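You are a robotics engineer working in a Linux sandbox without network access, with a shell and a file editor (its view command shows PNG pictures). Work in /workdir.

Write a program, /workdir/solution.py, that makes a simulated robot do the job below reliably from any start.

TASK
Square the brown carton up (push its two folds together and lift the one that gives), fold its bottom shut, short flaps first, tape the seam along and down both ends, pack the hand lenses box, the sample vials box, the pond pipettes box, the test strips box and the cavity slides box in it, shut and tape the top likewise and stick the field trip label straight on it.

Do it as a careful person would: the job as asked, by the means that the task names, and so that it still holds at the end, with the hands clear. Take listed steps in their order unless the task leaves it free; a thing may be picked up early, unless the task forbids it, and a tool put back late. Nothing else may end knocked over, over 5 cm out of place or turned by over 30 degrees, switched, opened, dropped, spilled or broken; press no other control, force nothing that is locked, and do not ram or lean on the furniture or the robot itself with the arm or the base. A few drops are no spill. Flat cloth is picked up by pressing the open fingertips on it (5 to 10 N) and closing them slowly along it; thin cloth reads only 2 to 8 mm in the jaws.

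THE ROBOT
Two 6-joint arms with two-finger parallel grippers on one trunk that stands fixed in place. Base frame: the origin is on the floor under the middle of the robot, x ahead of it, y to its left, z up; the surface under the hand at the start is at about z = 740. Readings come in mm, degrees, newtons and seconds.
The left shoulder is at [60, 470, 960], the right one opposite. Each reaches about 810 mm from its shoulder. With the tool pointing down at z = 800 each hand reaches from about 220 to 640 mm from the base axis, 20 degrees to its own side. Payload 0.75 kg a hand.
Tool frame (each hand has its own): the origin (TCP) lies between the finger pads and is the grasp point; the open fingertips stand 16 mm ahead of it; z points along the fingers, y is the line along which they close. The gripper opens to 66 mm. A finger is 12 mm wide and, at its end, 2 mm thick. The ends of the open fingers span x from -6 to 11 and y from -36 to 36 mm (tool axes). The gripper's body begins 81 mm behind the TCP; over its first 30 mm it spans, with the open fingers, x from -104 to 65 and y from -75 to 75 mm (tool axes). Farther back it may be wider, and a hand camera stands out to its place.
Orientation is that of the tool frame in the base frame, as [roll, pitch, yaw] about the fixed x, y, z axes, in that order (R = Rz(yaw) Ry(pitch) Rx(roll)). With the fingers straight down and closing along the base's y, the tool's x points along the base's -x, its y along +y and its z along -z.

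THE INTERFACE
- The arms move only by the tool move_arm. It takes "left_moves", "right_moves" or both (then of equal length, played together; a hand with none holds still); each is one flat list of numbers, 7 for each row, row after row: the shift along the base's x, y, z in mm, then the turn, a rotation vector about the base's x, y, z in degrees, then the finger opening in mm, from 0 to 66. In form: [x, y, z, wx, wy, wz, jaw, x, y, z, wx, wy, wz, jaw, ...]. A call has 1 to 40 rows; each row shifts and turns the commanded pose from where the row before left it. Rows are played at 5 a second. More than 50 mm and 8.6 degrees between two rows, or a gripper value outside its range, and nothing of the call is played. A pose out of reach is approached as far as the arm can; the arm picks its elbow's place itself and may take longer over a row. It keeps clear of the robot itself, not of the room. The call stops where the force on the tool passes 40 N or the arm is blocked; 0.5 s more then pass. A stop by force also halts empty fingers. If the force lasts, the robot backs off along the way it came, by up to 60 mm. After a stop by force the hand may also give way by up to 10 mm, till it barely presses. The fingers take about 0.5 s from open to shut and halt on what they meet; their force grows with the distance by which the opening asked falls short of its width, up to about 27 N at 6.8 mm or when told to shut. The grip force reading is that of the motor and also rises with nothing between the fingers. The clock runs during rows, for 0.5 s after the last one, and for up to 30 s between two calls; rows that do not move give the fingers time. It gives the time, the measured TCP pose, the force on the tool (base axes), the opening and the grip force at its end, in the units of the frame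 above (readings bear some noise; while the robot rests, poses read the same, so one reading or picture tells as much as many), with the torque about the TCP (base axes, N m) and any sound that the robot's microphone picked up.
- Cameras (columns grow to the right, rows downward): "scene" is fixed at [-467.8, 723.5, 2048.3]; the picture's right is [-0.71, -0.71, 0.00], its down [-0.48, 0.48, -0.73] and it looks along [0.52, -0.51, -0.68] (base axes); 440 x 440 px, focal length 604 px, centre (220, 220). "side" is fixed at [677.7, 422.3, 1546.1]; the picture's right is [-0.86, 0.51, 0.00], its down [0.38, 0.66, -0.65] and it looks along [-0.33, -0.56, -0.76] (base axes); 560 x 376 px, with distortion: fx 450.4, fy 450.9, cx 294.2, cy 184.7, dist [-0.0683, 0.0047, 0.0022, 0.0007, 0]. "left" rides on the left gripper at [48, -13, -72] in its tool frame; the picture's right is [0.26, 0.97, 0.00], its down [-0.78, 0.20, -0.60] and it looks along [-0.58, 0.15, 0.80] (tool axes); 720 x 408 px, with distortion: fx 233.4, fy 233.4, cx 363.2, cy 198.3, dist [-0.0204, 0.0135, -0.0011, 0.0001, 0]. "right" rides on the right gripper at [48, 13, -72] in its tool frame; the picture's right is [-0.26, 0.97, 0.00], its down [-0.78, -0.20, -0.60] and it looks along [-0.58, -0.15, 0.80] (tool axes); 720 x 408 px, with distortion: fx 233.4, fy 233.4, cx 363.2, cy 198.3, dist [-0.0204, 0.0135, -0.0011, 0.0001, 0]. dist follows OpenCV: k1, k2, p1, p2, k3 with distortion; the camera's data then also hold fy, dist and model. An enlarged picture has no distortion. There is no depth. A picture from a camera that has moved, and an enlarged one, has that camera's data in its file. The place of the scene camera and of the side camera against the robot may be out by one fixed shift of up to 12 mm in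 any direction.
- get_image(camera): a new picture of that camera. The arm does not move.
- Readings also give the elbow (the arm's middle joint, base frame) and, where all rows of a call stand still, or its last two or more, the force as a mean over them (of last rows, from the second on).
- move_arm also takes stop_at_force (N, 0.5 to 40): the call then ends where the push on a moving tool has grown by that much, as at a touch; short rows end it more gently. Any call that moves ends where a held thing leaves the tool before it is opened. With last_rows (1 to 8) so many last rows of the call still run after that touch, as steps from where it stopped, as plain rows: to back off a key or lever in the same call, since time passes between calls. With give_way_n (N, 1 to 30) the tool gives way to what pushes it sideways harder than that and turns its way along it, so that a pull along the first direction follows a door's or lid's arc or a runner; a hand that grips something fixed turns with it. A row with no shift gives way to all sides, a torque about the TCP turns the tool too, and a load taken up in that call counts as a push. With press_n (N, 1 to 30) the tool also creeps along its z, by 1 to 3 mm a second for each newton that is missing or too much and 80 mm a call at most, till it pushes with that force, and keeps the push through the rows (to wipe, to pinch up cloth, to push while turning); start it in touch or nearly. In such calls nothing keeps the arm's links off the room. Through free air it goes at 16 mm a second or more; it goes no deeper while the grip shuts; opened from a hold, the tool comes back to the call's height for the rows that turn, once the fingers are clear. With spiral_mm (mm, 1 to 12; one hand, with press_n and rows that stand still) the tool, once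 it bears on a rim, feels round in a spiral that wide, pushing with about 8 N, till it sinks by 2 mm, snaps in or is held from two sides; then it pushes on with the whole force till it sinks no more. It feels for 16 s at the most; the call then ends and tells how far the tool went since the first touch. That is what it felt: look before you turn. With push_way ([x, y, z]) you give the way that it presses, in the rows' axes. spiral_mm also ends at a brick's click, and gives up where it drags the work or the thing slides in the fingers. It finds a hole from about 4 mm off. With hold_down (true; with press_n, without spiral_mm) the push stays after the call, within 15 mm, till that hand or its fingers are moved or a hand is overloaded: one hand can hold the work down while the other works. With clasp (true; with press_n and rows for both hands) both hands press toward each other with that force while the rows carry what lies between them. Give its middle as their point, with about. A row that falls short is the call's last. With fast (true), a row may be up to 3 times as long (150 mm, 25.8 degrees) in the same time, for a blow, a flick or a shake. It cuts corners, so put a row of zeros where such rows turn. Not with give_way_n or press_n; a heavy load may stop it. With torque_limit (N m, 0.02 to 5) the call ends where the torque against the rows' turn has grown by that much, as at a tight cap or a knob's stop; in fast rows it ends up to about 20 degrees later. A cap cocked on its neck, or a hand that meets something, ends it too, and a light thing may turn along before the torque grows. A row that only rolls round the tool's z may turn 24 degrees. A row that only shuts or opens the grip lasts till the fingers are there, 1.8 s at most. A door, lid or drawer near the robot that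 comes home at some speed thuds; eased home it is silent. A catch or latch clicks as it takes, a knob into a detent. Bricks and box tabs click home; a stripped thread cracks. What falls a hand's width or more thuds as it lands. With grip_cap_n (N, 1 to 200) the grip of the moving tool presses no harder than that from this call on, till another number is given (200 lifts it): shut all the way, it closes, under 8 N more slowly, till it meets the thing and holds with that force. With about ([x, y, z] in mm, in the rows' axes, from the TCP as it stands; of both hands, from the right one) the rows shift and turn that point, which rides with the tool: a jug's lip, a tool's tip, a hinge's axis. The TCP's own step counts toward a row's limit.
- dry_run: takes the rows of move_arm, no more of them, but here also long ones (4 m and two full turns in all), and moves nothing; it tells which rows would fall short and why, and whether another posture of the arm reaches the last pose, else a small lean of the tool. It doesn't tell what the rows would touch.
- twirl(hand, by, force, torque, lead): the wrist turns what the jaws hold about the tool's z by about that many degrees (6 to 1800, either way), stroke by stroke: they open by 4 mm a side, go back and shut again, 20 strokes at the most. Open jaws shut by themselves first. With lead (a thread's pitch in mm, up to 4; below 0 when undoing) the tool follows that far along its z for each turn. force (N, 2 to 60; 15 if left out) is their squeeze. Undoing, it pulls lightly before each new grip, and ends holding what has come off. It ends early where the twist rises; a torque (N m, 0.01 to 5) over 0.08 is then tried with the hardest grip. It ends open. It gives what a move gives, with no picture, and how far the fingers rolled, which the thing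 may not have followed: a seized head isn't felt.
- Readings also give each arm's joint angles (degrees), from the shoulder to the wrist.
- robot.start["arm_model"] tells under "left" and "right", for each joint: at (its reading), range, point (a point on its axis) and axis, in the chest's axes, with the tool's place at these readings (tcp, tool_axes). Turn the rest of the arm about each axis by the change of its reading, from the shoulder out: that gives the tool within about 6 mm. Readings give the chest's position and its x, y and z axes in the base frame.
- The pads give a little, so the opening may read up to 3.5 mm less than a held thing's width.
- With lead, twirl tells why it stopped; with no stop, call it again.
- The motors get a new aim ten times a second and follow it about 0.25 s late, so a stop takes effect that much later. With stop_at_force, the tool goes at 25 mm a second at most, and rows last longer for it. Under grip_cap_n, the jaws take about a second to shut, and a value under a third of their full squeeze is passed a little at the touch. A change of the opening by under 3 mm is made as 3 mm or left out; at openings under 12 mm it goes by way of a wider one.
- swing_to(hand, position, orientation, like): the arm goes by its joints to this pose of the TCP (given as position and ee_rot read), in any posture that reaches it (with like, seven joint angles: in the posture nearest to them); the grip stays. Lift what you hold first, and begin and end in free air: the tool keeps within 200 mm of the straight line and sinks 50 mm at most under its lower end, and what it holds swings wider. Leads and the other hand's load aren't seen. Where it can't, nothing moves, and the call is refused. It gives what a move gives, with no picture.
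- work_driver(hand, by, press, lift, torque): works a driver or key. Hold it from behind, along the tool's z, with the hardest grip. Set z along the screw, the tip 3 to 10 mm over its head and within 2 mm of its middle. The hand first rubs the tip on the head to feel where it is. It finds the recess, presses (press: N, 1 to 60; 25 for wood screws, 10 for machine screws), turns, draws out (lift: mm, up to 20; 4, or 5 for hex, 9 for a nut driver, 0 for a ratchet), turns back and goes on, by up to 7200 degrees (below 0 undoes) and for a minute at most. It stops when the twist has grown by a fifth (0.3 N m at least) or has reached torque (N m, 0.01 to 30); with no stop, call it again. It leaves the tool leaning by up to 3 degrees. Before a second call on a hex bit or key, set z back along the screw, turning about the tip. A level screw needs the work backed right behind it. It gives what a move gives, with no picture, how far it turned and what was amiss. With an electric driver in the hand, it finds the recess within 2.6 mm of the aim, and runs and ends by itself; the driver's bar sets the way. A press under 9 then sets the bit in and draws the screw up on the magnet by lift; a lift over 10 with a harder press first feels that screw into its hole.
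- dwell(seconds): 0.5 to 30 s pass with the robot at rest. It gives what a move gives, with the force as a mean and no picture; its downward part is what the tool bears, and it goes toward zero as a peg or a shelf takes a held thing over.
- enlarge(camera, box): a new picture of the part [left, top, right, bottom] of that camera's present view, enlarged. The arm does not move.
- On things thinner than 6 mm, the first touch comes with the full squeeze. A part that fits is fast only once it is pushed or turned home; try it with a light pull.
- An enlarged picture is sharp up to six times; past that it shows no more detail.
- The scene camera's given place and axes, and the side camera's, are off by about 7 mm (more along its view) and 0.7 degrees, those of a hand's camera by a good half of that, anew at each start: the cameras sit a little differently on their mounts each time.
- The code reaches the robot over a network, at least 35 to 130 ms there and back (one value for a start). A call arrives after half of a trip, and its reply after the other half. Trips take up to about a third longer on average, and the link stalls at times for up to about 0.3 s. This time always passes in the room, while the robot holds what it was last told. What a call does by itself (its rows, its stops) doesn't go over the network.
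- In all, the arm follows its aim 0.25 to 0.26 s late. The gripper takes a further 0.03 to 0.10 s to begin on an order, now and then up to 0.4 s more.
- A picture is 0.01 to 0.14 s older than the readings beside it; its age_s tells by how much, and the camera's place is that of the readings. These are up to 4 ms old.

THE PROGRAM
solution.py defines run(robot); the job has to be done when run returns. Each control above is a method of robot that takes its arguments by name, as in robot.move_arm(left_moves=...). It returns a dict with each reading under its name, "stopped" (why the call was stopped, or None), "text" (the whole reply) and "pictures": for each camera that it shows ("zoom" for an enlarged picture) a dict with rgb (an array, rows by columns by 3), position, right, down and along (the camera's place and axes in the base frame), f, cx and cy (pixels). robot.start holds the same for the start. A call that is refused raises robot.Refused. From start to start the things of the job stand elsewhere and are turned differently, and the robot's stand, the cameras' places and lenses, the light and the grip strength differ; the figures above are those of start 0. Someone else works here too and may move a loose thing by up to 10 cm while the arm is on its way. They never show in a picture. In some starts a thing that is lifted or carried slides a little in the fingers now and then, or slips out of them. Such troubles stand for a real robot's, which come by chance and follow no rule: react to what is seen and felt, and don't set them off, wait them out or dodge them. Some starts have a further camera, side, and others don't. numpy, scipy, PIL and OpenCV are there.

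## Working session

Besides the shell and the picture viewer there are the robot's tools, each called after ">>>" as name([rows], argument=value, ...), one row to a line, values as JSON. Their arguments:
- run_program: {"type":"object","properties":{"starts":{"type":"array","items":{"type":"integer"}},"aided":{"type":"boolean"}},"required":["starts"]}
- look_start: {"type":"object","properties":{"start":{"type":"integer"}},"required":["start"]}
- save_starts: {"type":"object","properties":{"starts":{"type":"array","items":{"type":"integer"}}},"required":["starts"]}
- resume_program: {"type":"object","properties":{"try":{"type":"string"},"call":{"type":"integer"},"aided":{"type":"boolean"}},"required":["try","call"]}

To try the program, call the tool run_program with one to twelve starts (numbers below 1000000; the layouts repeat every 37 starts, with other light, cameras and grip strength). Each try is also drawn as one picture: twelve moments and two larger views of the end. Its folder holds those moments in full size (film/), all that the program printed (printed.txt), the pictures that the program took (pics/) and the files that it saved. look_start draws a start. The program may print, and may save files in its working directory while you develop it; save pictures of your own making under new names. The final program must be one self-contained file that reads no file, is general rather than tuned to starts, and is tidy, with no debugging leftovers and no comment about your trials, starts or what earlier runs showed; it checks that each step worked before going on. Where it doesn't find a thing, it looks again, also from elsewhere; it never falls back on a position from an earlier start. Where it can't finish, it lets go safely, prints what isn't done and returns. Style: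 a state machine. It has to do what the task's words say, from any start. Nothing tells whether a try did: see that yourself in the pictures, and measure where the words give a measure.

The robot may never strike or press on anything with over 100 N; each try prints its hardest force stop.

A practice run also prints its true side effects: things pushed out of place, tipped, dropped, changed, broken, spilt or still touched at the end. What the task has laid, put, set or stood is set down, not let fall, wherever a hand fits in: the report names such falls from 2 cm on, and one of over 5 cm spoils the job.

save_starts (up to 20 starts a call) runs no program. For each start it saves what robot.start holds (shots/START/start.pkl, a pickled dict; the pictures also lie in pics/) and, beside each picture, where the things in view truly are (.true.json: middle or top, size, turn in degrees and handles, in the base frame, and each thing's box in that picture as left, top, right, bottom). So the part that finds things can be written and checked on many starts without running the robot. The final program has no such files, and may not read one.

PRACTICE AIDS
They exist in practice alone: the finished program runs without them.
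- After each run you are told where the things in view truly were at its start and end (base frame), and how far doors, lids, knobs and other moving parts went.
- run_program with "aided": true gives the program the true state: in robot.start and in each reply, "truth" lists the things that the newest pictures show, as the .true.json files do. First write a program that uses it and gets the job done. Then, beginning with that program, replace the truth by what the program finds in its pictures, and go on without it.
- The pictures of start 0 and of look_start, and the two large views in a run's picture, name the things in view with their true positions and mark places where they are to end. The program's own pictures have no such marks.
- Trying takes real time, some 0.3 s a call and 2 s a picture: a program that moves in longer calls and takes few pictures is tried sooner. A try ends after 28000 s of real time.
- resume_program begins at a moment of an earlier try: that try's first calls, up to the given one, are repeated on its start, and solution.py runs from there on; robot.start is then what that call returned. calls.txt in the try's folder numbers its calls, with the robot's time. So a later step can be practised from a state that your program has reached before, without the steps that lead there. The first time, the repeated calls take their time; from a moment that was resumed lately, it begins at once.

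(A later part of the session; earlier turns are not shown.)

```bash
cd /workdir && cat src/sight.py src/shapes.py src/eyes.py
```

```text
# Hue and its leeway (degrees), and the least saturation, in the plane of log(red / green) and log(green / blue).
PAINTS = {"card": (58, 34, 0.21), "tape": (66, 16, 0.72), "red": (3, 24, 0.3), "mat": (-132, 40, 0.13),
          "hand lenses": (150, 30, 0.27), "sample vials": (84, 13, 0.27), "pond pipettes": (48, 21, 0.33),
          "test strips": (-62, 32, 0.25), "cavity slides": (-126, 28, 0.3)}
TABLE_TINT = vec(-0.06, 0.08)
EDGES = np.array([s for s in itertools.product((-1, 0, 1), repeat=3) if s.count(0) == 1], float)


def ramp(values, low, high):
    return np.clip((values - low) / (high - low), 0, 1).astype(np.float32)


def tint_of(rgb):
    return -np.diff(np.log(rgb + np.float32(8)), axis=-1)


def colour_cast(views):
    """A camera's cast, from how it shows the bare table."""
    spots = np.array([(x, y, TABLE) for x in range(290, 700, 15) for y in range(-660, 420, 15)])
    seen = np.vstack([sample(view.rgb, pixels[view.sees(pixels)]) for view in views for pixels in [view.project(spots)]])
    tints = tint_of(seen[(seen.min(1) > 105) & (seen.max(1) < 245)]) - TABLE_TINT
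    tints = tints[np.linalg.norm(tints, axis=1) < 0.25]
    return np.median(tints, axis=0) if len(tints) > 50 else np.zeros(2)


def paint(view, name):
    """How much each pixel has the colour of this name, from 0 to 1."""
    if name not in view.paints:
        smooth = cv2.GaussianBlur(view.rgb.astype(np.float32), (0, 0), 0.7)
        a, b = np.moveaxis(tint_of(smooth) - view.cast, -1, 0)
        strength, light = np.hypot(a, b), smooth.max(-1)
        if name == "robot":
            found = ramp(strength, 0.22, 0.14) * ramp(light, 125, 95) * (1 - paint(view, "mat") * ramp(light, 50, 70))
        elif name == "white":
            found = ramp(smooth.min(-1), 115, 175)
        elif name == "dark":
            found = ramp(light, 150, 110) * ramp(strength, 0.4, 0.3)
        else:
            hue, leeway, least = PAINTS[name]
            off = np.abs(wrap(np.degrees(np.arctan2(b, a)) - hue))
            found = ramp(off, leeway * 1.25, leeway * 0.75) * ramp(strength, least * 0.7, least * 1.4)
        view.paints[name] = found
    return view.paints[name]


def moved(blocks, T):
    return [(into @ inverse(T), half) for into, half in blocks]


def first_hit(eye, points, blocks):
    """How far along each ray from the eye through a point it meets a block: 1 at the point, infinite if never."""
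    if not blocks:
        return np.full(len(points), np.inf)
    into, half = map(np.array, zip(*blocks))
    start = (into[:, :3, :3] @ eye + into[:, :3, 3])[..., None]
    way = into[:, :3, :3] @ (points - eye).T + 1e-9
    a, b = (-half[..., None] - start) / way, (half[..., None] - start) / way
    enter, leave = np.minimum(a, b).max(1), np.maximum(a, b).min(1)
    return np.where((enter < leave) & (enter > 0), enter, np.inf).min(0)


def outline(view, own, hiding, spacing):
    """Points on the outline that blocks have in a view: their block, their place in it and in the room, and the way out."""
    into, half = map(np.array, zip(*own))
    eye = into[:, :3, :3] @ view.eye + into[:, :3, 3]
    part, edge = np.nonzero((EDGES * eye[:, None] > half[:, None]).sum(2) == 1)
    along = 1 - np.abs(EDGES[edge])
    counts = np.round(2 * (half[part] * along).sum(1) / spacing).astype(int)
    shares = np.concatenate([(np.arange(n) + 0.5) / max(n, 1) * 2 - 1 for n in counts] + [[]])
    part, edge, along = (np.repeat(a, counts, axis=0) for a in (part, edge, along))
    local = (EDGES[edge] + along * shares[:, None]) * half[part]
    out = np.cross(along, local - eye[part])
    out *= (np.sign((out * local).sum(1)) / np.linalg.norm(out, axis=1))[:, None]
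    points = np.einsum("nji,nj->ni", into[part, :3, :3], local - into[part, :3, 3])
    out = np.einsum("nji,nj->ni", into[part, :3, :3], out)
    keep = view.sees(view.project(points), 4) & (first_hit(view.eye, points - out, hiding) > 0.995)
    for beyond in (1.0, 5.0):
        keep &= np.isinf(first_hit(view.eye, points + beyond * out, own))
    return part[keep], local[keep], points[keep], out[keep]


def find_edges(view, name, points, out, reach):
    """How far out from each point the paint ends, whether it does, and whether the robot is in the way."""
    grain = np.median(np.linalg.norm(points - view.eye, axis=1)) / view.f
    step = max(reach / 24, 0.5 * grain, 0.25)
    wide = int(np.ceil(max(3.5, 2.5 * grain) / step))
    steps = (np.arange(-wide - int(reach / step), wide + int(reach / step)) + 0.5) * step
    pixels = view.project(points[:, None] + steps[:, None] * out[:, None])

    def means(values):
        sums = np.pad(np.cumsum(values, axis=1), ((0, 0), (1, 0)))
        runs = (sums[:, wide:] - sums[:, :-wide]) / wide
        return runs[:, :-wide], runs[:, wide:]

    inside, outside = means(sample(paint(view, name), pixels))
    blind = ~view.sees(pixels) | (name != "white" and sample(paint(view, "robot"), pixels) > 0.5)
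    covered = np.maximum(*means(blind)) > 0.45
    offsets = steps[wide - 1:len(steps) - wide] + step / 2
    drop = (inside - outside) * ~covered
    rows, best = np.arange(len(points)), (drop * (1 - 0.4 * (offsets / reach) ** 2)).argmax(1)
    found = (drop[rows, best] > 0.2 + 0.25 * inside[rows, best]) & (best > 0) & (best < len(offsets) - 1)
    return offsets[best], found, ~found & covered[:, len(offsets) // 2], grain


class Fit:
    """The numbers with which a shape's outlines best meet those in the pictures.

    shape(numbers) lists the parts, each as the name of a paint, its blocks and the blocks that may hide them.
    """

    def __init__(self, views, shape, guess, spread, reach=20.0, spacing=7.0):
        self.views, self.shape, self.spacing = views, shape, spacing
        self.guess, self.spread = np.array(guess, float), np.array(spread, float)
        self.numbers = self.guess.copy()
        while reach > 4:
            self.improve(reach)
            reach *= 0.62
        self.improve(4.0)
        self.improve(3.5)

    def improve(self, reach):
        size, parts = len(self.numbers), self.shape(self.numbers)
        nudged = [self.shape(self.numbers + d) for d in np.eye(size) * 0.05]
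        rows, misses, noise, looked = [np.zeros((0, size + 2 * len(self.views)))], [[]], [[]], 0
        for k, (name, own, hiding) in enumerate(parts):
            frames = np.linalg.inv([[into for into, _ in other[k][1]] for other in nudged])
            for j, view in enumerate(self.views):
                part, local, points, out = outline(view, own, hiding, self.spacing)
                if len(points) < 3:
                    continue
                offsets, found, covered, grain = find_edges(view, name, points, out, reach)
                after = np.einsum("knij,nj->kni", frames[..., :3, :3][:, part], local) + frames[..., :3, 3][:, part]
                row = np.zeros((len(points), rows[0].shape[1]))
                row[:, :size] = ((after - points) * out).sum(2).T / 0.05
                row[:, size + 2 * j:size + 2 * j + 2] = out @ view.place[:3, :2] * view.doubt
                rows.append(row[found])
                misses.append(offsets[found])
                noise.append(np.full(found.sum(), np.hypot(1.5, 1.5 * grain)))
                looked += np.sum(~covered)
        J, misses, noise = np.vstack(rows), np.concatenate(misses), np.concatenate(noise)
        prior = np.concatenate([self.spread, np.ones(2 * len(self.views))]) ** -2.0
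        pull = np.pad(self.guess - self.numbers, (0, 2 * len(self.views))) * prior
        change = np.zeros(len(prior))
        for scale in np.geomspace(reach, max(reach / 6, 1.0), 5):
            weights = 1 / (1 + ((misses - J @ change) / scale) ** 2) ** 2 / noise ** 2
            normal = J.T @ (J * weights[:, None]) + np.diag(prior)
            change = np.linalg.solve(normal, J.T @ (misses * weights) + pull)
        self.numbers = self.numbers + change[:size]
        self.doubts = np.sqrt(np.diag(np.linalg.inv(normal)))[:size]
        self.hits = int(np.sum(np.abs(misses - J @ change) < 2.2))
        self.share = self.hits / max(looked, 1)


def cover(views, name, points, hiding=()):
    """How much of this paint the views show at each point, and how many of them see the point."""
    total, weight = np.zeros(len(points)), np.zeros(len(points))
    for view in views:
        pixels = view.project(points)
        seen = view.sees(pixels) & (first_hit(view.eye, points, hiding) > 0.99)
        sight = seen * ramp(view.f / np.linalg.norm(points - view.eye, axis=1), 0.15, 0.6)
        if name != "dark":
            sight = sight * (1 - sample(paint(view, "robot"), pixels))
        total, weight = total + sight * sample(paint(view, name), pixels), weight + sight
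    return total / np.maximum(weight, 1e-6), weight


def search(views, parts, yaws, low, high, cell=5.0, taken=()):
    """The level place between two corners where flat patches of paint best show; with it, how well they do.

    Each part is a paint, a height, the blocks that have the paint, and how much it counts.
    """
    xs, ys = (np.arange(a, b, cell) for a, b in zip(low, high))
    floor = np.stack(np.meshgrid(xs, ys, indexing="ij"), -1).reshape(-1, 2)
    radius = max(np.linalg.norm(into[:2, 3]) + np.linalg.norm(half[:2]) for part in parts for into, half in part[2]) + 15
    near = np.arange(-int(radius / cell), int(radius / cell) + 1) * cell
    patch = np.stack(np.meshgrid(near, near, [0.0], indexing="ij"), -1).reshape(-1, 3)
    scores = np.zeros((len(yaws), len(xs), len(ys)))
    for name, height, blocks, counts in parts:
        points = np.column_stack([floor, np.full(len(floor), height)])
        share, weight = cover(views, name, points)
        shown = share * weight / (weight + 0.3) * (distances(points, taken) > 0 if taken else 1)
        for score, yaw in zip(scores, yaws):
            away = distances(patch @ rot(Z, yaw), blocks).reshape(len(near), -1)
            inside, ring = away <= 0, (away > 3) & (away < 15)
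            kernel = inside / inside.sum() - 0.5 * ring / ring.sum()
            score += counts * cv2.filter2D(shown.reshape(len(xs), -1), -1, kernel, borderType=cv2.BORDER_CONSTANT)
    k, i, j = np.unravel_index(scores.argmax(), scores.shape)
    return vec(xs[i], ys[j], yaws[k]), scores.max()


HERE = np.eye(4)


def level(x, y, yaw, z):
    return pose(rot(Z, yaw), (x, y, z))


def disc(middle, radius, thickness):
    half = radius * vec(np.cos(np.pi / 12), np.sin(np.pi / 12), 0) + Z * thickness / 2
    return [block(pose(rot(Z, a), middle), -half, half) for a in range(0, 180, 30)]


def box_looks(name):
    """The coloured part of a box and its white stripe."""
    half = BOXES[name] / 2
    return [block(HERE, -half * (1, 0.56, 1), half)], [block(HERE, -half, half * (1, -0.56, 1))]


def panel_blocks(carton):
    return [block(*panel) for panel in carton.panels().values()]


GUN_HANDLE = [block(HERE, (-152, -30, -11), (-21, -6, 11)), block(HERE, (-152, -26, -15), (-21, -10, 15))]
GUN_PLATE = [block(HERE, (-37, -40, -30), (130, 29, -24)), block(HERE, (-37, -30, -25), (-19, -6, -13))]
GUN_HUB, GUN_ROLL = disc((38, 9, 25.5), 37, 1), disc((38, 9, 0), 54, 48)
LABEL_WHITE, LABEL_WHOLE = [block(HERE, (-32, -50, -0.2), (32, 37, 0.2))], [block(HERE, (-32, -50, -0.2), (32, 50, 0.2))]
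FEEDER_TOP = [block(HERE, (-60, -15, -1), (-36, 92, 1)), block(HERE, (36, -15, -1), (60, 92, 1)),
              block(HERE, (-60, 54, -1), (60, 92, 1))]
MAT_TOP = [block(HERE, (-150, -200, -0.5), (150, 200, 0.5))]
GUN_LEVEL, LABEL_LEVEL = TABLE + 29.0, TABLE + 75.5


def fit_level(views, looks, T, spread=(20, 20, 15, 1.0), reach=14.0, hiding=()):
    """Fits a thing that lies level near T. Its looks list a paint, blocks and hiding blocks for each part."""
    def shape(numbers):
        at = level(*numbers)
        return [(name, moved(own, at), moved(others, at) + list(hiding)) for name, own, others in looks]

    fit = Fit(views, shape, (*T[:2, 3], yaw_of(T), T[2, 3]), spread, reach, 5.0)
    fit.pose = level(*fit.numbers[:3], T[2, 3])
    return fit


def fit_box(views, name, T, reach=14.0, hiding=()):
    fits = [fit_level(views, [(name, *box_looks(name))], T @ pose(rot(Z, turn)), reach=reach, hiding=hiding) for turn in (0, 180)]
    return max(fits, key=lambda fit: fit.hits)


def search_box(views, name, low, high, taken=()):
    size = BOXES[name]
    own = [block(HERE, -size * (0.5, 0.42, 0.5), size * (0.5, 0.42, 0.5))]
    at, _ = search(views, [(name, TABLE + size[2] - 6, own, 1.0)], np.arange(0, 180, 10), low, high, taken=taken)
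    return level(*at, TABLE + size[2] / 2)


GUN_LOOKS = [("red", GUN_HANDLE + GUN_HUB, GUN_ROLL)]
LABEL_LOOKS = [("white", LABEL_WHITE, [])]


def search_gun(views, low, high):
    parts = [("red", GUN_LEVEL + 8, GUN_HANDLE, 1.0), ("red", GUN_LEVEL + 26, disc((38, 9, 0), 37, 1), 1.0)]
    return level(*search(views, parts, np.arange(-180, 180, 5), low, high, cell=6.0)[0], GUN_LEVEL)


def search_label(views, low, high):
    parts = [("white", LABEL_LEVEL, LABEL_WHITE, 1.0), ("dark", LABEL_LEVEL, FEEDER_TOP, 1.5)]
    return level(*search(views, parts, np.arange(-160, -19, 7), low, high)[0], LABEL_LEVEL)


def fit_carton(views, guess, reach=20.0, hiding=(), spread=(20, 20, 10), opening=0.0, flaps=(0, 0, 0, 0)):
    """Fits the carton's place and, as far as they are given a spread, its opening and its upper flaps."""
    spreads = np.array([*spread, opening, *flaps], float)
    free = spreads > 0
    every = np.array([guess.x, guess.y, guess.yaw, guess.opening, *guess.flaps[guess.end]])

    def carton(numbers):
        every[free] = numbers
        return guess.but(**dict(zip(("x", "y", "yaw", "opening"), every))).with_flaps(every[4:])

    fit = Fit(views, lambda numbers: [("card", panel_blocks(carton(numbers)), list(hiding))], every[free], spreads[free], reach)
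    fit.carton = carton(fit.numbers)
    return fit


def search_carton(views, guess, low, high, yaws):
    height = guess.pose[2, 3]
    corners = guess.but(x=0, y=0, yaw=0).corners()
    half = np.ptp(corners, axis=0) / 2 if guess.stance == "lying" else vec(LONG, SHORT, WALL) / 2 + CARD
    at, _ = search(views, [("card", height, [block(HERE, -half, half)], 1.0)], yaws, low, high, cell=8.0)
    return guess.but(**dict(zip(("x", "y", "yaw"), at)))


def likeliest_flaps(views, guess):
    """The carton with each upper flap at the angle at which its outline shows best."""
    def showing(carton, side):
        blocks = dict(zip(carton.panels(), panel_blocks(carton)))
        flap, score = list(blocks).index((side, carton.end)), 0.0
        for view in views:
            part, _, points, out = outline(view, list(blocks.values()), [], 7.0)
            if np.sum(part == flap) > 2:
                _, found, covered, _ = find_edges(view, "card", points[part == flap], out[part == flap], 7.0)
                score += found.sum() - 0.7 * np.sum(~found & ~covered)
        return score

    for k in (0, 2, 1, 3):
        angles = guess.flaps[guess.end]
        tried = [guess.with_flaps(np.where(np.arange(4) == k, a, angles)) for a in [angles[k], *range(-70, 91, 10)]]
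        scores = [showing(carton, SIDES[k]) for carton in tried]
        if max(scores) > scores[0] + 8:
            guess = tried[int(np.argmax(scores))]
    return guess


def fit_gun_in_hand(views, tool, guess, spread, reach):
    """Fits how the gun hangs in the jaws: its swing, its pitch, its twist and how far it has slid along and across."""
    def shape(numbers):
        G = tool @ gun_in_hand(*numbers)
        red, roll, plate = (moved(blocks, G) for blocks in (GUN_HANDLE + GUN_HUB, GUN_ROLL, GUN_PLATE))
        return [("red", red, roll + plate), ("tape", roll, red[:2] + plate)]

    return Fit(views, shape, guess, spread, reach, 4.0)


def fit_box_in_hand(views, name, T):
    """Fits how far a held box has slid and tipped in the jaws from the pose T."""
    def place(numbers):
        return T @ pose(rot(Y, numbers[0]), (numbers[1], numbers[2], numbers[3]))

    def shape(numbers):
        return [(name, *(moved(blocks, place(numbers)) for blocks in box_looks(name)))]

    fit = Fit(views, shape, np.zeros(4), (12, 10, 1.5, 4), 14.0, 4.0)
    fit.pose = place(fit.numbers)
    return fit


ANYWHERE = {"carton": ((150, -450), (640, 100)), "box": ((170, -420), (760, 480)),
            "gun": ((220, -780), (620, -330)), "label": ((400, -300), (800, 200))}


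def round_about(point, reach=150):
    return np.asarray(point[:2]) - reach, np.asarray(point[:2]) + reach


class Eyes:
    """Finds the things in the pictures that were last taken. A finder gives None for what does not show."""

    def __init__(self, rig):
        self.rig, self.seen, self.casts, self.fixes = rig, [], {}, {}
        self.lenses = {camera: View(picture, rig.arms.get(camera)) for camera, picture in rig.robot.start["pictures"].items()}

    def look(self, camera, point=None, size=0.0):
        """A new picture: all of it, or a ball of this size round a point, enlarged. None if that is out of sight."""
        lens, box = self.lenses[camera], None
        if camera in HANDS:
            arm = self.rig.arms[camera]
            lens.read_joints = arm.read_joints
            lens.correct(arm.offsets, arm.mount)
        if point is not None:
            middle, radius = lens.project(point), max(size / 2 * lens.f / np.linalg.norm(point - lens.eye), 30)
            box = np.clip([*(middle - radius), *(middle + radius)], 0, (lens.width, lens.height) * 2)
            if min(box[2:] - box[:2]) < min(radius * 0.6, 100):
                return None
        view = self.rig.look(camera, None if camera in HANDS and (point is None or radius > 90) else box)
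        view.cast, view.place = self.casts.get(camera, view.cast), self.fixes.get(camera, HERE) @ view.place
        return view

    def glance(self, point, size, keep=False):
        """New pictures of a ball from all cameras whose places are known."""
        views = [self.look(camera, point, size) for camera in (*HANDS, *self.fixes)]
        self.seen = self.seen * keep + [view for view in views if view]

    def calibrate_hands(self):
        misses = calibrate(self.rig, self.seen)
        log("   cal", len(misses), np.median(misses), np.mean(misses < 1))  # dev
        if np.mean(misses < 1.0) < 0.6:
            raise Trouble("the hand cameras' pictures do not agree")
        for hand in HANDS:
            self.casts[hand] = colour_cast([view for view in self.seen if view.hand == hand])
        for view in self.seen:
            view.cast, view.paints = self.casts[view.hand], {}

    def calibrate_fixed(self, parts, points):
        """Finds the true places of the fixed cameras from known things, which lie round these points."""
        for camera, lens in self.lenses.items():
            views = [] if camera in HANDS else [view for point in points for view in [self.look(camera, point, 560)] if view]
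            if not views:
                continue
            self.casts[camera] = colour_cast(views)
            for view in views:
                view.cast, view.doubt = self.casts[camera], 0.1

            def error(numbers):
                return pose(from_rotvec(numbers[:3] / 20), lens.eye + numbers[3:]) @ pose(None, -lens.eye)

            def shape(numbers):
                return [(name, moved(own, error(numbers)), moved(hiding, error(numbers))) for name, own, hiding in parts]

            fit = Fit(views, shape, np.zeros(6), (14, 14, 14, 10, 10, 10), 55.0)
            log("   fixed", camera, fit.numbers, fit.hits, round(fit.share, 2), fit.doubts)  # dev
            if fit.hits > 150 and fit.share > 0.4:
                self.fixes[camera] = inverse(error(fit.numbers))

    def mat(self, carton):
        at, _ = search(self.seen, [("mat", MAT, MAT_TOP, 1.0)], [0], (100, -600), (760, 300))
        fit = fit_level(self.seen, [("mat", MAT_TOP, [])], level(*at, MAT - 0.5), (30, 30, 1, 0.3), 30, panel_blocks(carton))
        log("   mat", fit.numbers, fit.hits, round(fit.share, 2), fit.doubts)  # dev
        return fit.pose if fit.hits > 60 and fit.doubts[0] < 3 else None

    def first_good(self, fits, hits, share, doubt):
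        """The first of these fits that has met enough of its outline to be sure of its place."""
        for fit in fits:
            self.last = fit  # dev
            if fit.hits >= hits and fit.share >= share and fit.doubts[:3].max() <= doubt:
                return fit
        return None

    def carton(self, guess, anywhere=False, opening=0.0, flaps=8.0, doubt=1.2):
        """The carton near the guess; opening and flaps tell by how many degrees those may be out."""
        how = dict(opening=opening, flaps=np.full(4, flaps * (guess.stance != "lying")))

        def fits():
            if not anywhere:
                yield fit_carton(self.seen, likeliest_flaps(self.seen, guess) if flaps > 20 else guess, **how)
            yaws = np.arange(-150, -29, 5) if anywhere else guess.yaw + np.arange(-40, 41, 5)
            region = ANYWHERE["carton"] if anywhere else round_about((guess.x, guess.y))
            found = fit_carton(self.seen, search_carton(self.seen, guess, *region, yaws), 32.0, **how)
            yield fit_carton(self.seen, likeliest_flaps(self.seen, found.carton), **how) if flaps > 20 else found

        fit = self.first_good(fits(), 40, 0.55, doubt)
        return fit and fit.carton

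    def box(self, name, guess, hiding):
        def fits():
            if guess is not None:
                yield fit_box(self.seen, name, guess, hiding=hiding)
                yield fit_box(self.seen, name, search_box(self.seen, name, *round_about(guess[:2, 3]), hiding), hiding=hiding)
            yield fit_box(self.seen, name, search_box(self.seen, name, *ANYWHERE["box"], hiding), hiding=hiding)

        fit = self.first_good(fits(), 25, 0.55, 2.5)
        turned = fit and guess is not None and fit.pose[:3, 0] @ guess[:3, 0] < 0
        return fit and fit.pose @ pose(rot(Z, 180 * turned))

    def level_thing(self, kind, guess):
        """The gun or the label as it lies."""
        looks, seek, spread = {"gun": (GUN_LOOKS, search_gun, 1.0), "label": (LABEL_LOOKS, search_label, 4.0)}[kind]

        def fits():
            if guess is not None:
                yield fit_level(self.seen, looks, guess, (20, 20, 15, spread))
            yield fit_level(self.seen, looks, seek(self.seen, *ANYWHERE[kind]), (20, 20, 15, spread))

        fit = self.first_good(fits(), 40, 0.4, 2.0)
        return fit and (level(*fit.numbers) if kind == "label" else fit.pose)

    def gun_in_hand(self, guess, unsure=False):
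        """The numbers of how the gun hangs in the right jaws."""
        tool = self.rig.right.pose
        self.glance(apply(tool, (20, 0, 100)), 380)
        starts = [np.add(guess, (by, 0, 0, 0, 0)) for by in ((0, -10, 10, -22) if unsure else (0,))]
        spread = (12, 4, 2, 6, 3) if unsure else (3, 4, 1, 3, 1.5)
        fits = [fit_gun_in_hand(self.seen, tool, start, spread, 20.0 if unsure else 12.0) for start in starts]
        fit = self.first_good(sorted(fits, key=lambda fit: -fit.hits), 40, 0.35, 2.5)
        return fit and fit.numbers

    def box_in_hand(self, hand, name, held):
        """The tool's pose in the frame of the box that it holds."""
        view = self.look(hand)
        self.seen = [view]
        fits = [fit_box_in_hand(self.seen, name, view.tool @ inverse(held) @ pose(rot(Z, turn))) for turn in (0, 180)]
        turn = int(fits[1].hits > fits[0].hits)
        fit = self.first_good([fits[turn]], 15, 0.5, 6.0)
        return fit and inverse(fit.pose @ pose(rot(Z, 180 * turn))) @ view.tool

    def bare_places(self, carton):
        """Which parts of the seam show no tape."""
        B, end = carton.rim, LONG / 2 + CARD + 0.5
        places = {"the left wall": [(-end, w, z) for w in (-8, 8) for z in (-8, -16, -24)],
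                  "the seam": [(u, w, CARD / 2 + 0.5) for w in (-9, 9) for u in range(-90, 91, 30)],
                  "the right wall": [(end, w, z) for w in (-8, 8) for z in (-8, -16, -24)]}
        for name, points in places.items():
            log("   tape", name, cover(self.seen, "tape", apply(B, points), [block(B, (-109, -74, -90), (109, 74, 2))]))  # dev
        return []
```

```bash
cd /workdir && cat src/worker.py && sed -n 1,360p src/job.py
```

```text
OTHER = dict(zip(HANDS, HANDS[::-1]))
FEEDER = (-62, -27, -80), (62, 96, 1)


class Worker:
    """Knows where the things are, looks for them, and moves the arms among them."""

    def __init__(self, rig, eyes):
        self.rig, self.eyes = rig, eyes
        self.carton, self.boxes, self.gun, self.label, self.edge = None, {}, None, None, None
        self.load, self.busy = {}, set()

    def box_blocks(self, *left_out):
        return [block(T, -BOXES[name] / 2, BOXES[name] / 2) for name, T in self.boxes.items() if name not in left_out]

    def things(self, *left_out):
        """The fixed and the loose things as obstacles."""
        blocks = FIXTURES + self.box_blocks(*left_out)
        if self.carton and "carton" not in left_out:
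            blocks += self.carton.blocks()
        if self.gun is not None and "gun" not in left_out:
            blocks += [block(self.gun, *part) for part in GUN_PARTS]
        if self.label is not None:
            blocks.append(block(self.label, *FEEDER))
            if "label" not in left_out:
                blocks += moved(LABEL_WHOLE, self.label)
        return blocks

    def go(self, hand, joints, jaw=None, without=()):
        arm, other = self.rig.arms[hand], self.rig.arms[OTHER[hand]]
        blocks = self.things(*without) + arm_blocks(other.hand, other.joints, other.width)
        on_tool = np.vstack([hand_skin(max(arm.width, jaw or 0)), self.load.get(hand, np.zeros((0, 3)))])
        way = find_way(hand, arm.goal_joints, joints, on_tool, blocks)
        arm.jaw = arm.jaw if jaw is None else float(jaw)
        self.rig.sweep({hand: way})

    def begin(self, hand, poses, jaw=None, without=()):
        """Brings a hand through free air to the first of these poses, in a posture that serves for all of them."""
        joints, spare = best_posture(hand, poses)
        if spare < -2:
            raise Trouble(f"the {hand} arm cannot reach {poses[0][:3, 3].round()}")
        self.go(hand, joints, jaw, without)

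    def park(self, *hands):
        for hand in hands:
            if np.abs(self.rig.arms[hand].goal_joints - PARKED[hand]).max() > 3:
                self.go(hand, PARKED[hand])

    def find(self, name, finder, point, size, fresh=True):
        """What a finder makes of pictures from here or, failing that, from elsewhere."""
        if fresh:
            self.eyes.glance(point, size)
        found = finder()
        nearer = sorted(set(HANDS) - self.busy, key=lambda hand: np.linalg.norm(point - SHOULDER[hand]))
        places = [point] + [vec(420, y, TABLE) for y in (-150, 200, -500)]
        outlooks = [(hand, T, at) for at in places for pair in zip(*(lookouts(hand, at) for hand in nearer))
                    for hand, T in zip(nearer, pair)]
        for hand, T, at in outlooks:
            if found is not None:
                break
            joints, spare = best_posture(hand, [T])
            other = self.rig.arms[OTHER[hand]]
            blocks = self.things() + arm_blocks(other.hand, other.joints, other.width)
            if spare > 3 and clearance(arm_skin(hand, joints, hand_skin(OPEN)), blocks) > 40:
                log("   lookout", name, hand)  # dev
                self.go(hand, joints, OPEN)
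                self.eyes.glance(at, size + 300, keep=True)
                found = finder()
        if found is None:
            raise Trouble(f"the {name} is not to be seen")
        return found

    def find_carton(self, guess, **doubts):
        self.carton = guess
        self.carton = self.find("carton", lambda: self.eyes.carton(guess, **doubts), guess.pose[:3, 3], 480)

    def measure_carton(self, guess=None, **doubts):
        """Measures the carton as well as can be while the hands stay where they are; gives its rim frame."""
        guess = guess or self.carton
        self.eyes.glance(guess.pose[:3, 3], 480)
        self.carton = self.eyes.carton(guess, doubt=5.0, **doubts) or guess
        return self.carton.rim

    def confirm_carton(self, **doubts):
        """Looks again before the hands touch the carton; gives its rim frame."""
        distance, turn = gap(self.carton.rim, self.measure_carton(**doubts))
        if distance > 14 or turn > 6:
            raise Trouble("the carton is not where it was")
        return self.carton.rim

    def find_box(self, name, fresh=True):
        guess = self.boxes.get(name)
        hiding = self.carton.blocks() + self.box_blocks(name)
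        point = vec(400, 150, TABLE) if guess is None else guess[:3, 3]
        self.boxes[name] = self.find(name + " box", lambda: self.eyes.box(name, guess, hiding), point, 260, fresh)

    def find_level(self, kind, guess, fresh=True):
        point = np.append(np.mean(ANYWHERE[kind], axis=0), TABLE) if guess is None else guess[:3, 3]
        return self.find(kind, lambda: self.eyes.level_thing(kind, guess), point, {"gun": 400, "label": 200}[kind], fresh)

    def draw_back(self, hand):
        """Opens a hand a little and takes it away from the work, back along its fingers and up."""
        arm = self.rig.arms[hand]
        if arm.jaw < 10 and arm.width > 1:
            self.rig.grip(hand, min(arm.width + 14, OPEN), grip_cap_n=FULL_GRIP_N)
        for shift in (10 * Z - 50 * arm.goal[:3, 2], 70 * Z):
            if clearance(apply(arm.goal, hand_skin(arm.width)), self.things()) < 40:
                with contextlib.suppress(Trouble):
                    self.rig.move(**{hand: shifted(arm.goal, shift)}, step=15)
        arm.restart()


STEPS = ("square the carton up", "fold the bottom shut", "tape the bottom", *(f"pack the {name} box" for name in BOXES),
         "fold the top shut", "tape the top", "stick the label on")
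MOST_TRIES = 4


class Job(Worker):
    """The states of the job; each returns the name of the next one."""

    def __init__(self, rig, eyes):
        super().__init__(rig, eyes)
        self.done, self.tries = set(), collections.Counter()
        self.stances, self.carried, self.packed = ["lying"], {}, {}
        self.hang, self.label_plan = None, None

    def run(self, state="survey"):
        while state:
            mark(self, state)  # dev
            try:
                state = getattr(self, state)()
            except Trouble as trouble:
                print(f"{state}: {trouble}")
                failed(self, state, trouble)  # dev
                self.tries[state] += 1
                state = "take_stock" if self.tries[state] < MOST_TRIES else "give_up" if state != "give_up" else None
        undone = [step for step in STEPS if step not in self.done]
        print("Not done: " + ", ".join(undone) if undone else "The job is done.")

    # After a step that has not worked

    def let_go(self):
        """Puts back what the hands hold and takes them away from the work."""
        for hand in HANDS[::-1]:
            if hand in self.carried:
                self.return_box(hand)
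            elif hand == "right" and self.hang is not None:
                self.return_gun()
            elif not (self.label_plan and self.label_plan[0] == hand):
                self.draw_back(hand)
            self.busy.discard(hand)
        self.park(*HANDS)

    def give_up(self):
        self.tries["give_up"] += MOST_TRIES - 2
        self.let_go()

    def take_stock(self):
        """Looks how things stand and picks the state to go on with."""
        self.let_go()
        if self.edge is None:
            return "survey"
        guesses = [self.carton.but(stance=stance) for stance in self.stances]

        def any_stance():
            return next(filter(None, (self.eyes.carton(guess, opening=25.0, flaps=25.0) for guess in guesses)), None)

        self.carton = self.find("carton", any_stance, self.carton.pose[:3, 3], 560)
        self.stances, flaps, end = [self.carton.stance], self.carton.upper, self.carton.end
        for name in list(self.boxes):
            self.find_box(name)
        if self.carton.stance == "lying":
            return "clear_site"
        distance, turn = gap(self.carton.pose, self.carton.but(**self.site(self.carton.stance)).pose)
        if distance > 35 or turn > 12:
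            return "bring_back"
        if f"tape the {end}" in self.done:
            return "turn_upright" if end == "bottom" else "stick_label" if self.label_plan else "fetch_label"
        if end == "top" and self.boxes:
            return "splay_flaps"
        if min(flaps["near"], flaps["far"]) > 80:
            return "hold_flaps"
        if flaps["near"] > 30 and min(flaps["left"], flaps["right"]) > 72:
            return "fold_near_flap"
        return "brace_carton" if end == "bottom" else "fold_short_flaps"

    def bring_back(self):
        self.clear(self.work_zone())
        grip = (14 if self.carton.end == "top" else 0, 0, -1)
        dip = 12 if self.carton.end == "top" else -12
        self.carry_carton(self.carton.but(**self.site(self.carton.stance)), grip, (dip, dip), 0)
        return "take_stock"

    # The flat carton

    def survey(self):
        rig, eyes = self.rig, self.eyes
        eyes.seen = []
        for postures in zip(*SURVEY.values()):
            rig.sweep({hand: [vec(*joints)] for hand, joints in zip(SURVEY, postures)}, hold=1)
            eyes.seen += [eyes.look(hand) for hand in HANDS]
        eyes.calibrate_hands()
        self.park(*HANDS)
        middle, flat = vec(400, -150, TABLE), Carton("lying", 0, 0, -90, 2.0)
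        self.carton = self.find("carton", lambda: eyes.carton(flat, anywhere=True), middle, 600, fresh=False)
        for name in BOXES:
            self.find_box(name, fresh=False)
        self.gun, self.label = self.find_level("gun", None, fresh=False), self.find_level("label", None, fresh=False)
        mat = self.find("mat", lambda: eyes.mat(self.carton), middle, 600, fresh=False)
        self.edge = mat[0, 3] - 178
        card = panel_blocks(self.carton)
        parts = [("card", card, []), ("mat", moved(MAT_TOP, mat), card), ("white", moved(LABEL_WHITE, self.label), []),
                 ("red", moved(GUN_HANDLE + GUN_HUB, self.gun), moved(GUN_ROLL, self.gun))]
        parts += [(name, *(moved(blocks, T) for blocks in box_looks(name))) for name, T in self.boxes.items()]
        boxes = np.mean([T[:3, 3] for T in self.boxes.values()], axis=0)
        eyes.calibrate_fixed(parts, [self.carton.pose[:3, 3], self.gun[:3, 3], boxes])
        return "clear_site"

    def site(self, stance):
        """Where both arms can work on the carton."""
        x = max(352.0 if stance == "upright" else 322.0, self.edge + 90)
        if stance == "lying":
            feeder = apply(self.label, [(-62, -27, 0), (62, -27, 0)])[:, 0].min()
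            return dict(stance=stance, yaw=-90.0, x=min(x + 25, feeder - 130), y=-195.0)
        return dict(stance=stance, yaw=-90.0, x=x, y=-158.0 if stance == "upright" else -162 - 0.2 * (x - 322))

    def clear_site(self):
        self.clear(self.work_zone(150))
        self.park("left")
        return "stand_bottom_up" if self.carton.opening > 65 else "drag_carton"

    def drag_carton(self):
        """Slides the flat carton to where both hands can get at its folds."""
        rig, goal = self.rig, self.carton.but(**self.site("lying"))
        for _ in range(4):
            distance, turn = gap(self.carton.pose, goal.pose)
            if distance < 18 and turn < 5:
                return "open_carton"
            F, G = self.carton.foot, goal.foot
            swings = max(0, int(np.ceil((5 * turn - distance) / 100)))
            way = [on_flat_carton(shifted(blend(F, G, t), 25 * Y * np.sin(2 * np.pi * swings * t)), force=8)
                   for t in np.linspace(0, 1, 4 * max(swings, 1) + 1)]
            self.begin("right", [on_flat_carton(F, 70 + self.carton.slant[2])] + way, OPEN)
            self.confirm_carton()
            rig.move(right=[on_flat_carton(F, 10), way[0]], step=12, hold=1)
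            rig.move(right=way[1:], step=10, turn=3, hold=1)
            rig.move(right=[on_flat_carton(G), on_flat_carton(G, 90)])
            self.find_carton(goal)
        raise Trouble("the flat carton does not follow the hand")

    def open_carton(self):
        """Pushes the two folds together, lifts the one that gives and bends it past square."""
        rig, F = self.rig, self.carton.foot
        left_end, right_end = -LONG / 2, LONG / 2 + SHORT
        tips = {"left": FINGERTIP, "right": FINGERTIP - Y * OPEN / 2}

        def tip(hand):
            return apply(rig.arms[hand].pose, tips[hand])

        self.begin("left", [chisel("left", F, left_end - 14, z) for z in (45, 0)], SHUT)
        self.begin("right", [chisel("right", F, right_end + 14, 45)] + [raised_fold(F, a) for a in (0, 45, 90, 135)], OPEN)
        self.confirm_carton()
        F = self.carton.foot
        rig.move(left=chisel("left", F, left_end - 14, 8), right=chisel("right", F, right_end + 14, 8), step=15)
        rig.move(left=chisel("left", F, left_end - 14, 0, -6 * Z), right=chisel("right", F, right_end + 14, 0, -6 * Z),
                 step=4, hold=1)
        heights = ((1.5, 4.5), (2.5, 6.0), (0.5, 3.0), (1.5, 4.5))[self.tries["open_carton"] % 4]
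        FL, FR = (shifted(F, Z * (tip(hand)[2] - MAT + height)) for hand, height in zip(HANDS, heights))
        rig.move(left=[chisel("left", FL, left_end - 12, 3), chisel("left", FL, left_end - 6, 0)],
                 right=[raised_fold(FR, 1, off=12), raised_fold(FR, 0, off=6)], step=4, hold=1)
        rig.settle(*HANDS, within=0.6)
        rig.move(left=chisel("left", FL, left_end + 1, 0, X * 6), right=raised_fold(FR, 0, 6, off=-1), step=3, hold=1)
        flat = np.linalg.norm(tip("left") - tip("right"))
        rig.move(right=raised_fold(FR, 8, 8, off=-1), step=5)
        rig.move(left=chisel("left", FL, left_end, 0, X * 20), right=raised_fold(FR, 12, 20), step=4, hold=1)
        rig.move(right=[raised_fold(FR, a, 20) for a in (20, 28)], step=8, hold=1)
        log("   span", flat, flat - np.linalg.norm(tip("left") - tip("right")), FL[2, 3] - MAT, FR[2, 3] - MAT)  # dev
        if not 5 < flat - np.linalg.norm(tip("left") - tip("right")) < 20:
            rig.move(left=chisel("left", FL, left_end - 10, 3), right=raised_fold(FR, 15, off=10), step=6)
            raise Trouble("the fold did not give")
        rig.move(left=[chisel("left", FL, left_end, 0, X * 12)] * 4,
                 right=[raised_fold(FR, a, 14) for a in (40, 55, 70, 84)], step=12)
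        rig.move(right=raised_fold(FR, 86, 18, 5), step=6)
        self.carton = self.carton.but(opening=85.0, x=F[0, 3], y=F[1, 3])
        rig.move(left=[chisel("left", FL, left_end - 20, 5), chisel("left", FL, left_end - 120, 130)])
        rig.move(right=[raised_fold(FR, a, push, 6) for a, push in ((95, 18), (105, 16), (120, 12), (134, 10))], step=12)
        rig.move(right=[raised_fold(FR, a, off=off) for a, off in ((125, 0), (110, 0), (95, 0), (85, 8), (75, 70))], step=16)
        self.find_carton(self.carton, opening=15.0)
        if self.carton.opening < 65:
            raise Trouble("the carton has sprung back")
        return "stand_bottom_up"

    def carry_carton(self, end, grip, dips, turn):
        """Clasps the carton by its end walls, turns it about its length and sets it down as `end`."""
        rig, B = self.rig, end.pose

        def stops():
            A, back = self.carton.pose, B @ pose(rot(X, -turn))
            way = [(A, dips[0]), (shifted(A, 12 * Z), dips[0])]
            for t in np.linspace(0, 1, 2 + abs(turn) // 22):
                C = blend(A, back, t) @ pose(rot(X, turn * t))
                lowest = apply(C @ inverse(A), self.carton.corners())[:, 2].min()
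                way.append((shifted(C, Z * (MAT + (48 if turn else 14) - lowest)), dips[0] + (dips[1] - dips[0]) * t))
            return way + [(shifted(B, 14 * Z), dips[1])]

        def both(*way, **how):
            return {hand: [clasp(hand, C, grip, dip, **how) for C, dip in way] for hand in HANDS}

        for hand in HANDS:
            near = clasp(hand, shifted(self.carton.pose, 25 * Z), grip, dips[0], off=50)
            self.begin(hand, [near] + both(*stops())[hand], OPEN - 10 - abs(grip[1]) * 0.4)
        self.confirm_carton(opening=4.0)
        way, self.stances = stops(), [end.stance, self.carton.stance]
        rig.move(**both(way[0], off=12), hold=1)
        rig.move(**both(way[0], force=12), step=4, hold=1)
        rig.move(**both(*way[1:], force=12), step=16)
        rig.move(**both((shifted(B, Z), dips[1]), force=12), step=4, hold=1)
        rig.move(**both((shifted(B, Z), dips[1]), off=10), step=5)
        rig.move(**both((shifted(B, 25 * Z), dips[1]), off=55))
        self.find_carton(end, opening=4.0)
        self.stances = [end.stance]

    def stand_bottom_up(self):
        self.carry_carton(self.carton.but(opening=90.0, **self.site("bottom up")), (0, 40, -1), (0, -12), -90)
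        self.done.add("square the carton up")
        return "brace_carton"

    def brace_carton(self):
        """Creases one short flap inward, where it keeps the walls square."""
        rig, B, start = self.rig, self.carton.rim, self.carton.upper["left"]
        if start > 15:
            return "fold_short_flaps"
        self.begin("right", [on_flap_top(B, start, 120)] + [on_flap_top(B, a) for a in (start, 55)], OPEN)
        B = self.confirm_carton(opening=4.0)
        rig.move(right=on_flap_top(B, start), step=16, hold=1)
        if rig.grip("right", SHUT, grip_cap_n=FULL_GRIP_N) < 1:
            raise Trouble("the short flap is not in the jaws")
        goal = self.carton.but(**self.site("bottom up"))
        G = goal.rim @ pose(None, -X * LONG / 2) @ pose(rot(Z, -6)) @ pose(None, X * LONG / 2)
        rig.move(right=[on_flap_top(blend(B, G, a / 55), a) for a in (10, 20, 30, 40, 48, 55, 55)], step=12, hold=1)
        rig.move(right=[on_flap_top(G, a) for a in (45, 35, 26)], step=12, hold=1)
        rig.grip("right", 24)
        rig.move(right=on_flap_top(G, 26, 120))
        self.find_carton(goal.folded(left=26), opening=4.0)
        return "fold_short_flaps"

    def turn_upright(self):
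        self.park(*HANDS)
        self.clear(self.work_zone())
        self.carry_carton(self.carton.but(**self.site("upright")), (14, 0, -1), (-12, 12), 180)
        return "splay_flaps"

    def splay_flaps(self):
        """Bends the top flaps outward, two at a time, so that the hand fits between them."""
        rig = self.rig
        for sides, farthest in ((("left", "right"), (56, 70)), (("near", "far"), (80, 92))):
            if max(self.carton.upper[side] for side in sides) < -18:
                continue

            def both(angles, lift=0.0, force=0.0):
                return {hand: [in_flap(self.carton.rim, side, min(a, most), force * (a > 0), lift) for a in angles]
                        for hand, side, most in zip(HANDS, sides, farthest)}

            arc = np.linspace(-28, max(farthest), 11)
            for hand in HANDS:
                self.begin(hand, both([-28], 60)[hand] + both(arc)[hand], SHUT)
            self.confirm_carton()
            rig.move(**both(arc, force=3), step=12, hold=2)
            rig.move(**both([60, 45, 30]), step=15)
            rig.move(**both([20], 70))
            self.find_carton(self.carton.folded(**{side: -0.6 * (most - 12) for side, most in zip(sides, farthest)}), flaps=15.0)
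        if max(self.carton.upper.values()) > -12:
            raise Trouble("a top flap still stands in the way")
        return "pack_boxes"

    # The boxes

    def work_zone(self, beyond=63):
        x = self.site("bottom up")["x"]
        return block(HERE, (x - 90, -420, TABLE - 20), (x + beyond, 135, TABLE + 60))

    def plan_carry(self, hand, name, T, places, packing=False):
        """A grip that serves on the box at T and at one of the places, or None."""
        others, fingers = self.things(name), hand_skin(OPEN)

        def free(tool, room):
            return (best_posture(hand, [shifted(tool, 60 * Z), tool])[1] > 3
                    and all(clearance(apply(shifted(tool, z * Z), fingers), others) > room for z in (0, 20, 40, 60)))

        for grab, held in box_grips(BOXES[name], packing):
            if free(T @ grab, 3):
                for place in places:
                    if (place @ held)[0, 0] < 0 if packing else free(place @ held, 6):
                        return grab, held, place
        return None

    def holds_box(self, hand, name):
        return abs(self.rig.arms[hand].width - BOXES[name][1] + 1) < 5

    def take_box(self, hand, name, grab, held):
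        rig, size, before = self.rig, BOXES[name], self.boxes[name]
        self.begin(hand, [shifted(before @ grab, 60 * Z), before @ grab], OPEN)
        self.busy.add(hand)
        self.find_box(name)
        distance, turn = gap(before, self.boxes[name])
        if distance > 14 or turn > 10:
            raise Trouble(f"the {name} box is not where it was")
        pick = self.boxes[name] @ grab
        rig.move(**{hand: shifted(pick, 22 * Z)}, step=20)
        rig.settle(hand, tries=1, within=2.0)
        rig.move(**{hand: pick}, step=10, hold=1)
        log("   pick", name, rig.arms[hand].pose[:3, 3] - pick[:3, 3])  # dev
        if rig.arms[hand].pose[2, 3] > pick[2, 3] + 7:
            raise Trouble(f"the fingers have landed on the {name} box")
        rig.grip(hand, SHUT, rows=6, grip_cap_n=BOX_GRIP_N)
        if not self.holds_box(hand, name):
            raise Trouble(f"the {name} box is not in the jaws")
        self.carried[hand], self.load[hand] = (name, held), apply(inverse(held), skin(-size / 2, size / 2))
        rig.move(**{hand: [shifted(pick, 12 * Z), shifted(self.boxes[name] @ held, 60 * Z)]}, step=15)

    def set_box(self, hand, place, over=60.0):
        """Sets the carried box down at a place, coming from so high over it."""
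        rig, (name, held) = self.rig, self.carried[hand]
        self.begin(hand, [shifted(place @ held, over * Z), place @ held], without=[name])
        if not self.holds_box(hand, name):
            raise Trouble(f"the {name} box has left the jaws")
        seen = self.eyes.box_in_hand(hand, name, held)
        if seen is not None and np.any(np.array(gap(seen, held)) > (4, 6)):
            held = seen
            self.carried[hand] = name, held
        put = place @ held
        rig.move(**{hand: [shifted(put, over * Z), shifted(put, 40 * Z)]}, step=20, hold=1)
        rig.settle(hand, tries=1, within=1.5)
        rig.move(**{hand: put}, step=8, hold=1)
        log("   put", name, rig.arms[hand].pose[:3, 3] - put[:3, 3])  # dev
        if rig.arms[hand].pose[2, 3] > put[2, 3] + 9:
            raise Trouble(f"something is in the way of the {name} box")
        rig.grip(hand, min(BOXES[name][1] + 8, OPEN), grip_cap_n=FULL_GRIP_N)
        self.boxes[name] = place
        del self.carried[hand], self.load[hand]
        rig.move(**{hand: [shifted(put, 25 * Z), shifted(put, over * Z)]}, step=20)
        self.busy.discard(hand)

    def return_box(self, hand):
        """Puts the carried box back where it was taken, if it is still in the jaws."""
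        arm, (name, _) = self.rig.arms[hand], self.carried[hand]
        self.rig.move(**{hand: shifted(arm.goal, Z * np.clip(TABLE + 170 - arm.goal[2, 3], 10, 130))}, step=15)
        arm.restart()
        if self.holds_box(hand, name):
            self.set_box(hand, self.boxes[name])
        else:
            del self.carried[hand], self.load[hand]

    def shift_box(self, name, places):
        for hand in HANDS:
            plan = self.plan_carry(hand, name, self.boxes[name], places)
            if plan:
                grab, held, place = plan
                self.park(OTHER[hand])
                self.take_box(hand, name, grab, held)
                self.set_box(hand, place)
                self.find_box(name)
                return
        raise Trouble(f"no hand can take the {name} box")

    def clear(self, zone, but=None):
        """Moves the boxes that lie in a zone to free places on the left."""
        for name in [name for name in self.boxes if name != but]:
            size = BOXES[name]
            if clearance(apply(self.boxes[name], skin(-size / 2, size / 2)), [zone]) < 0:
```

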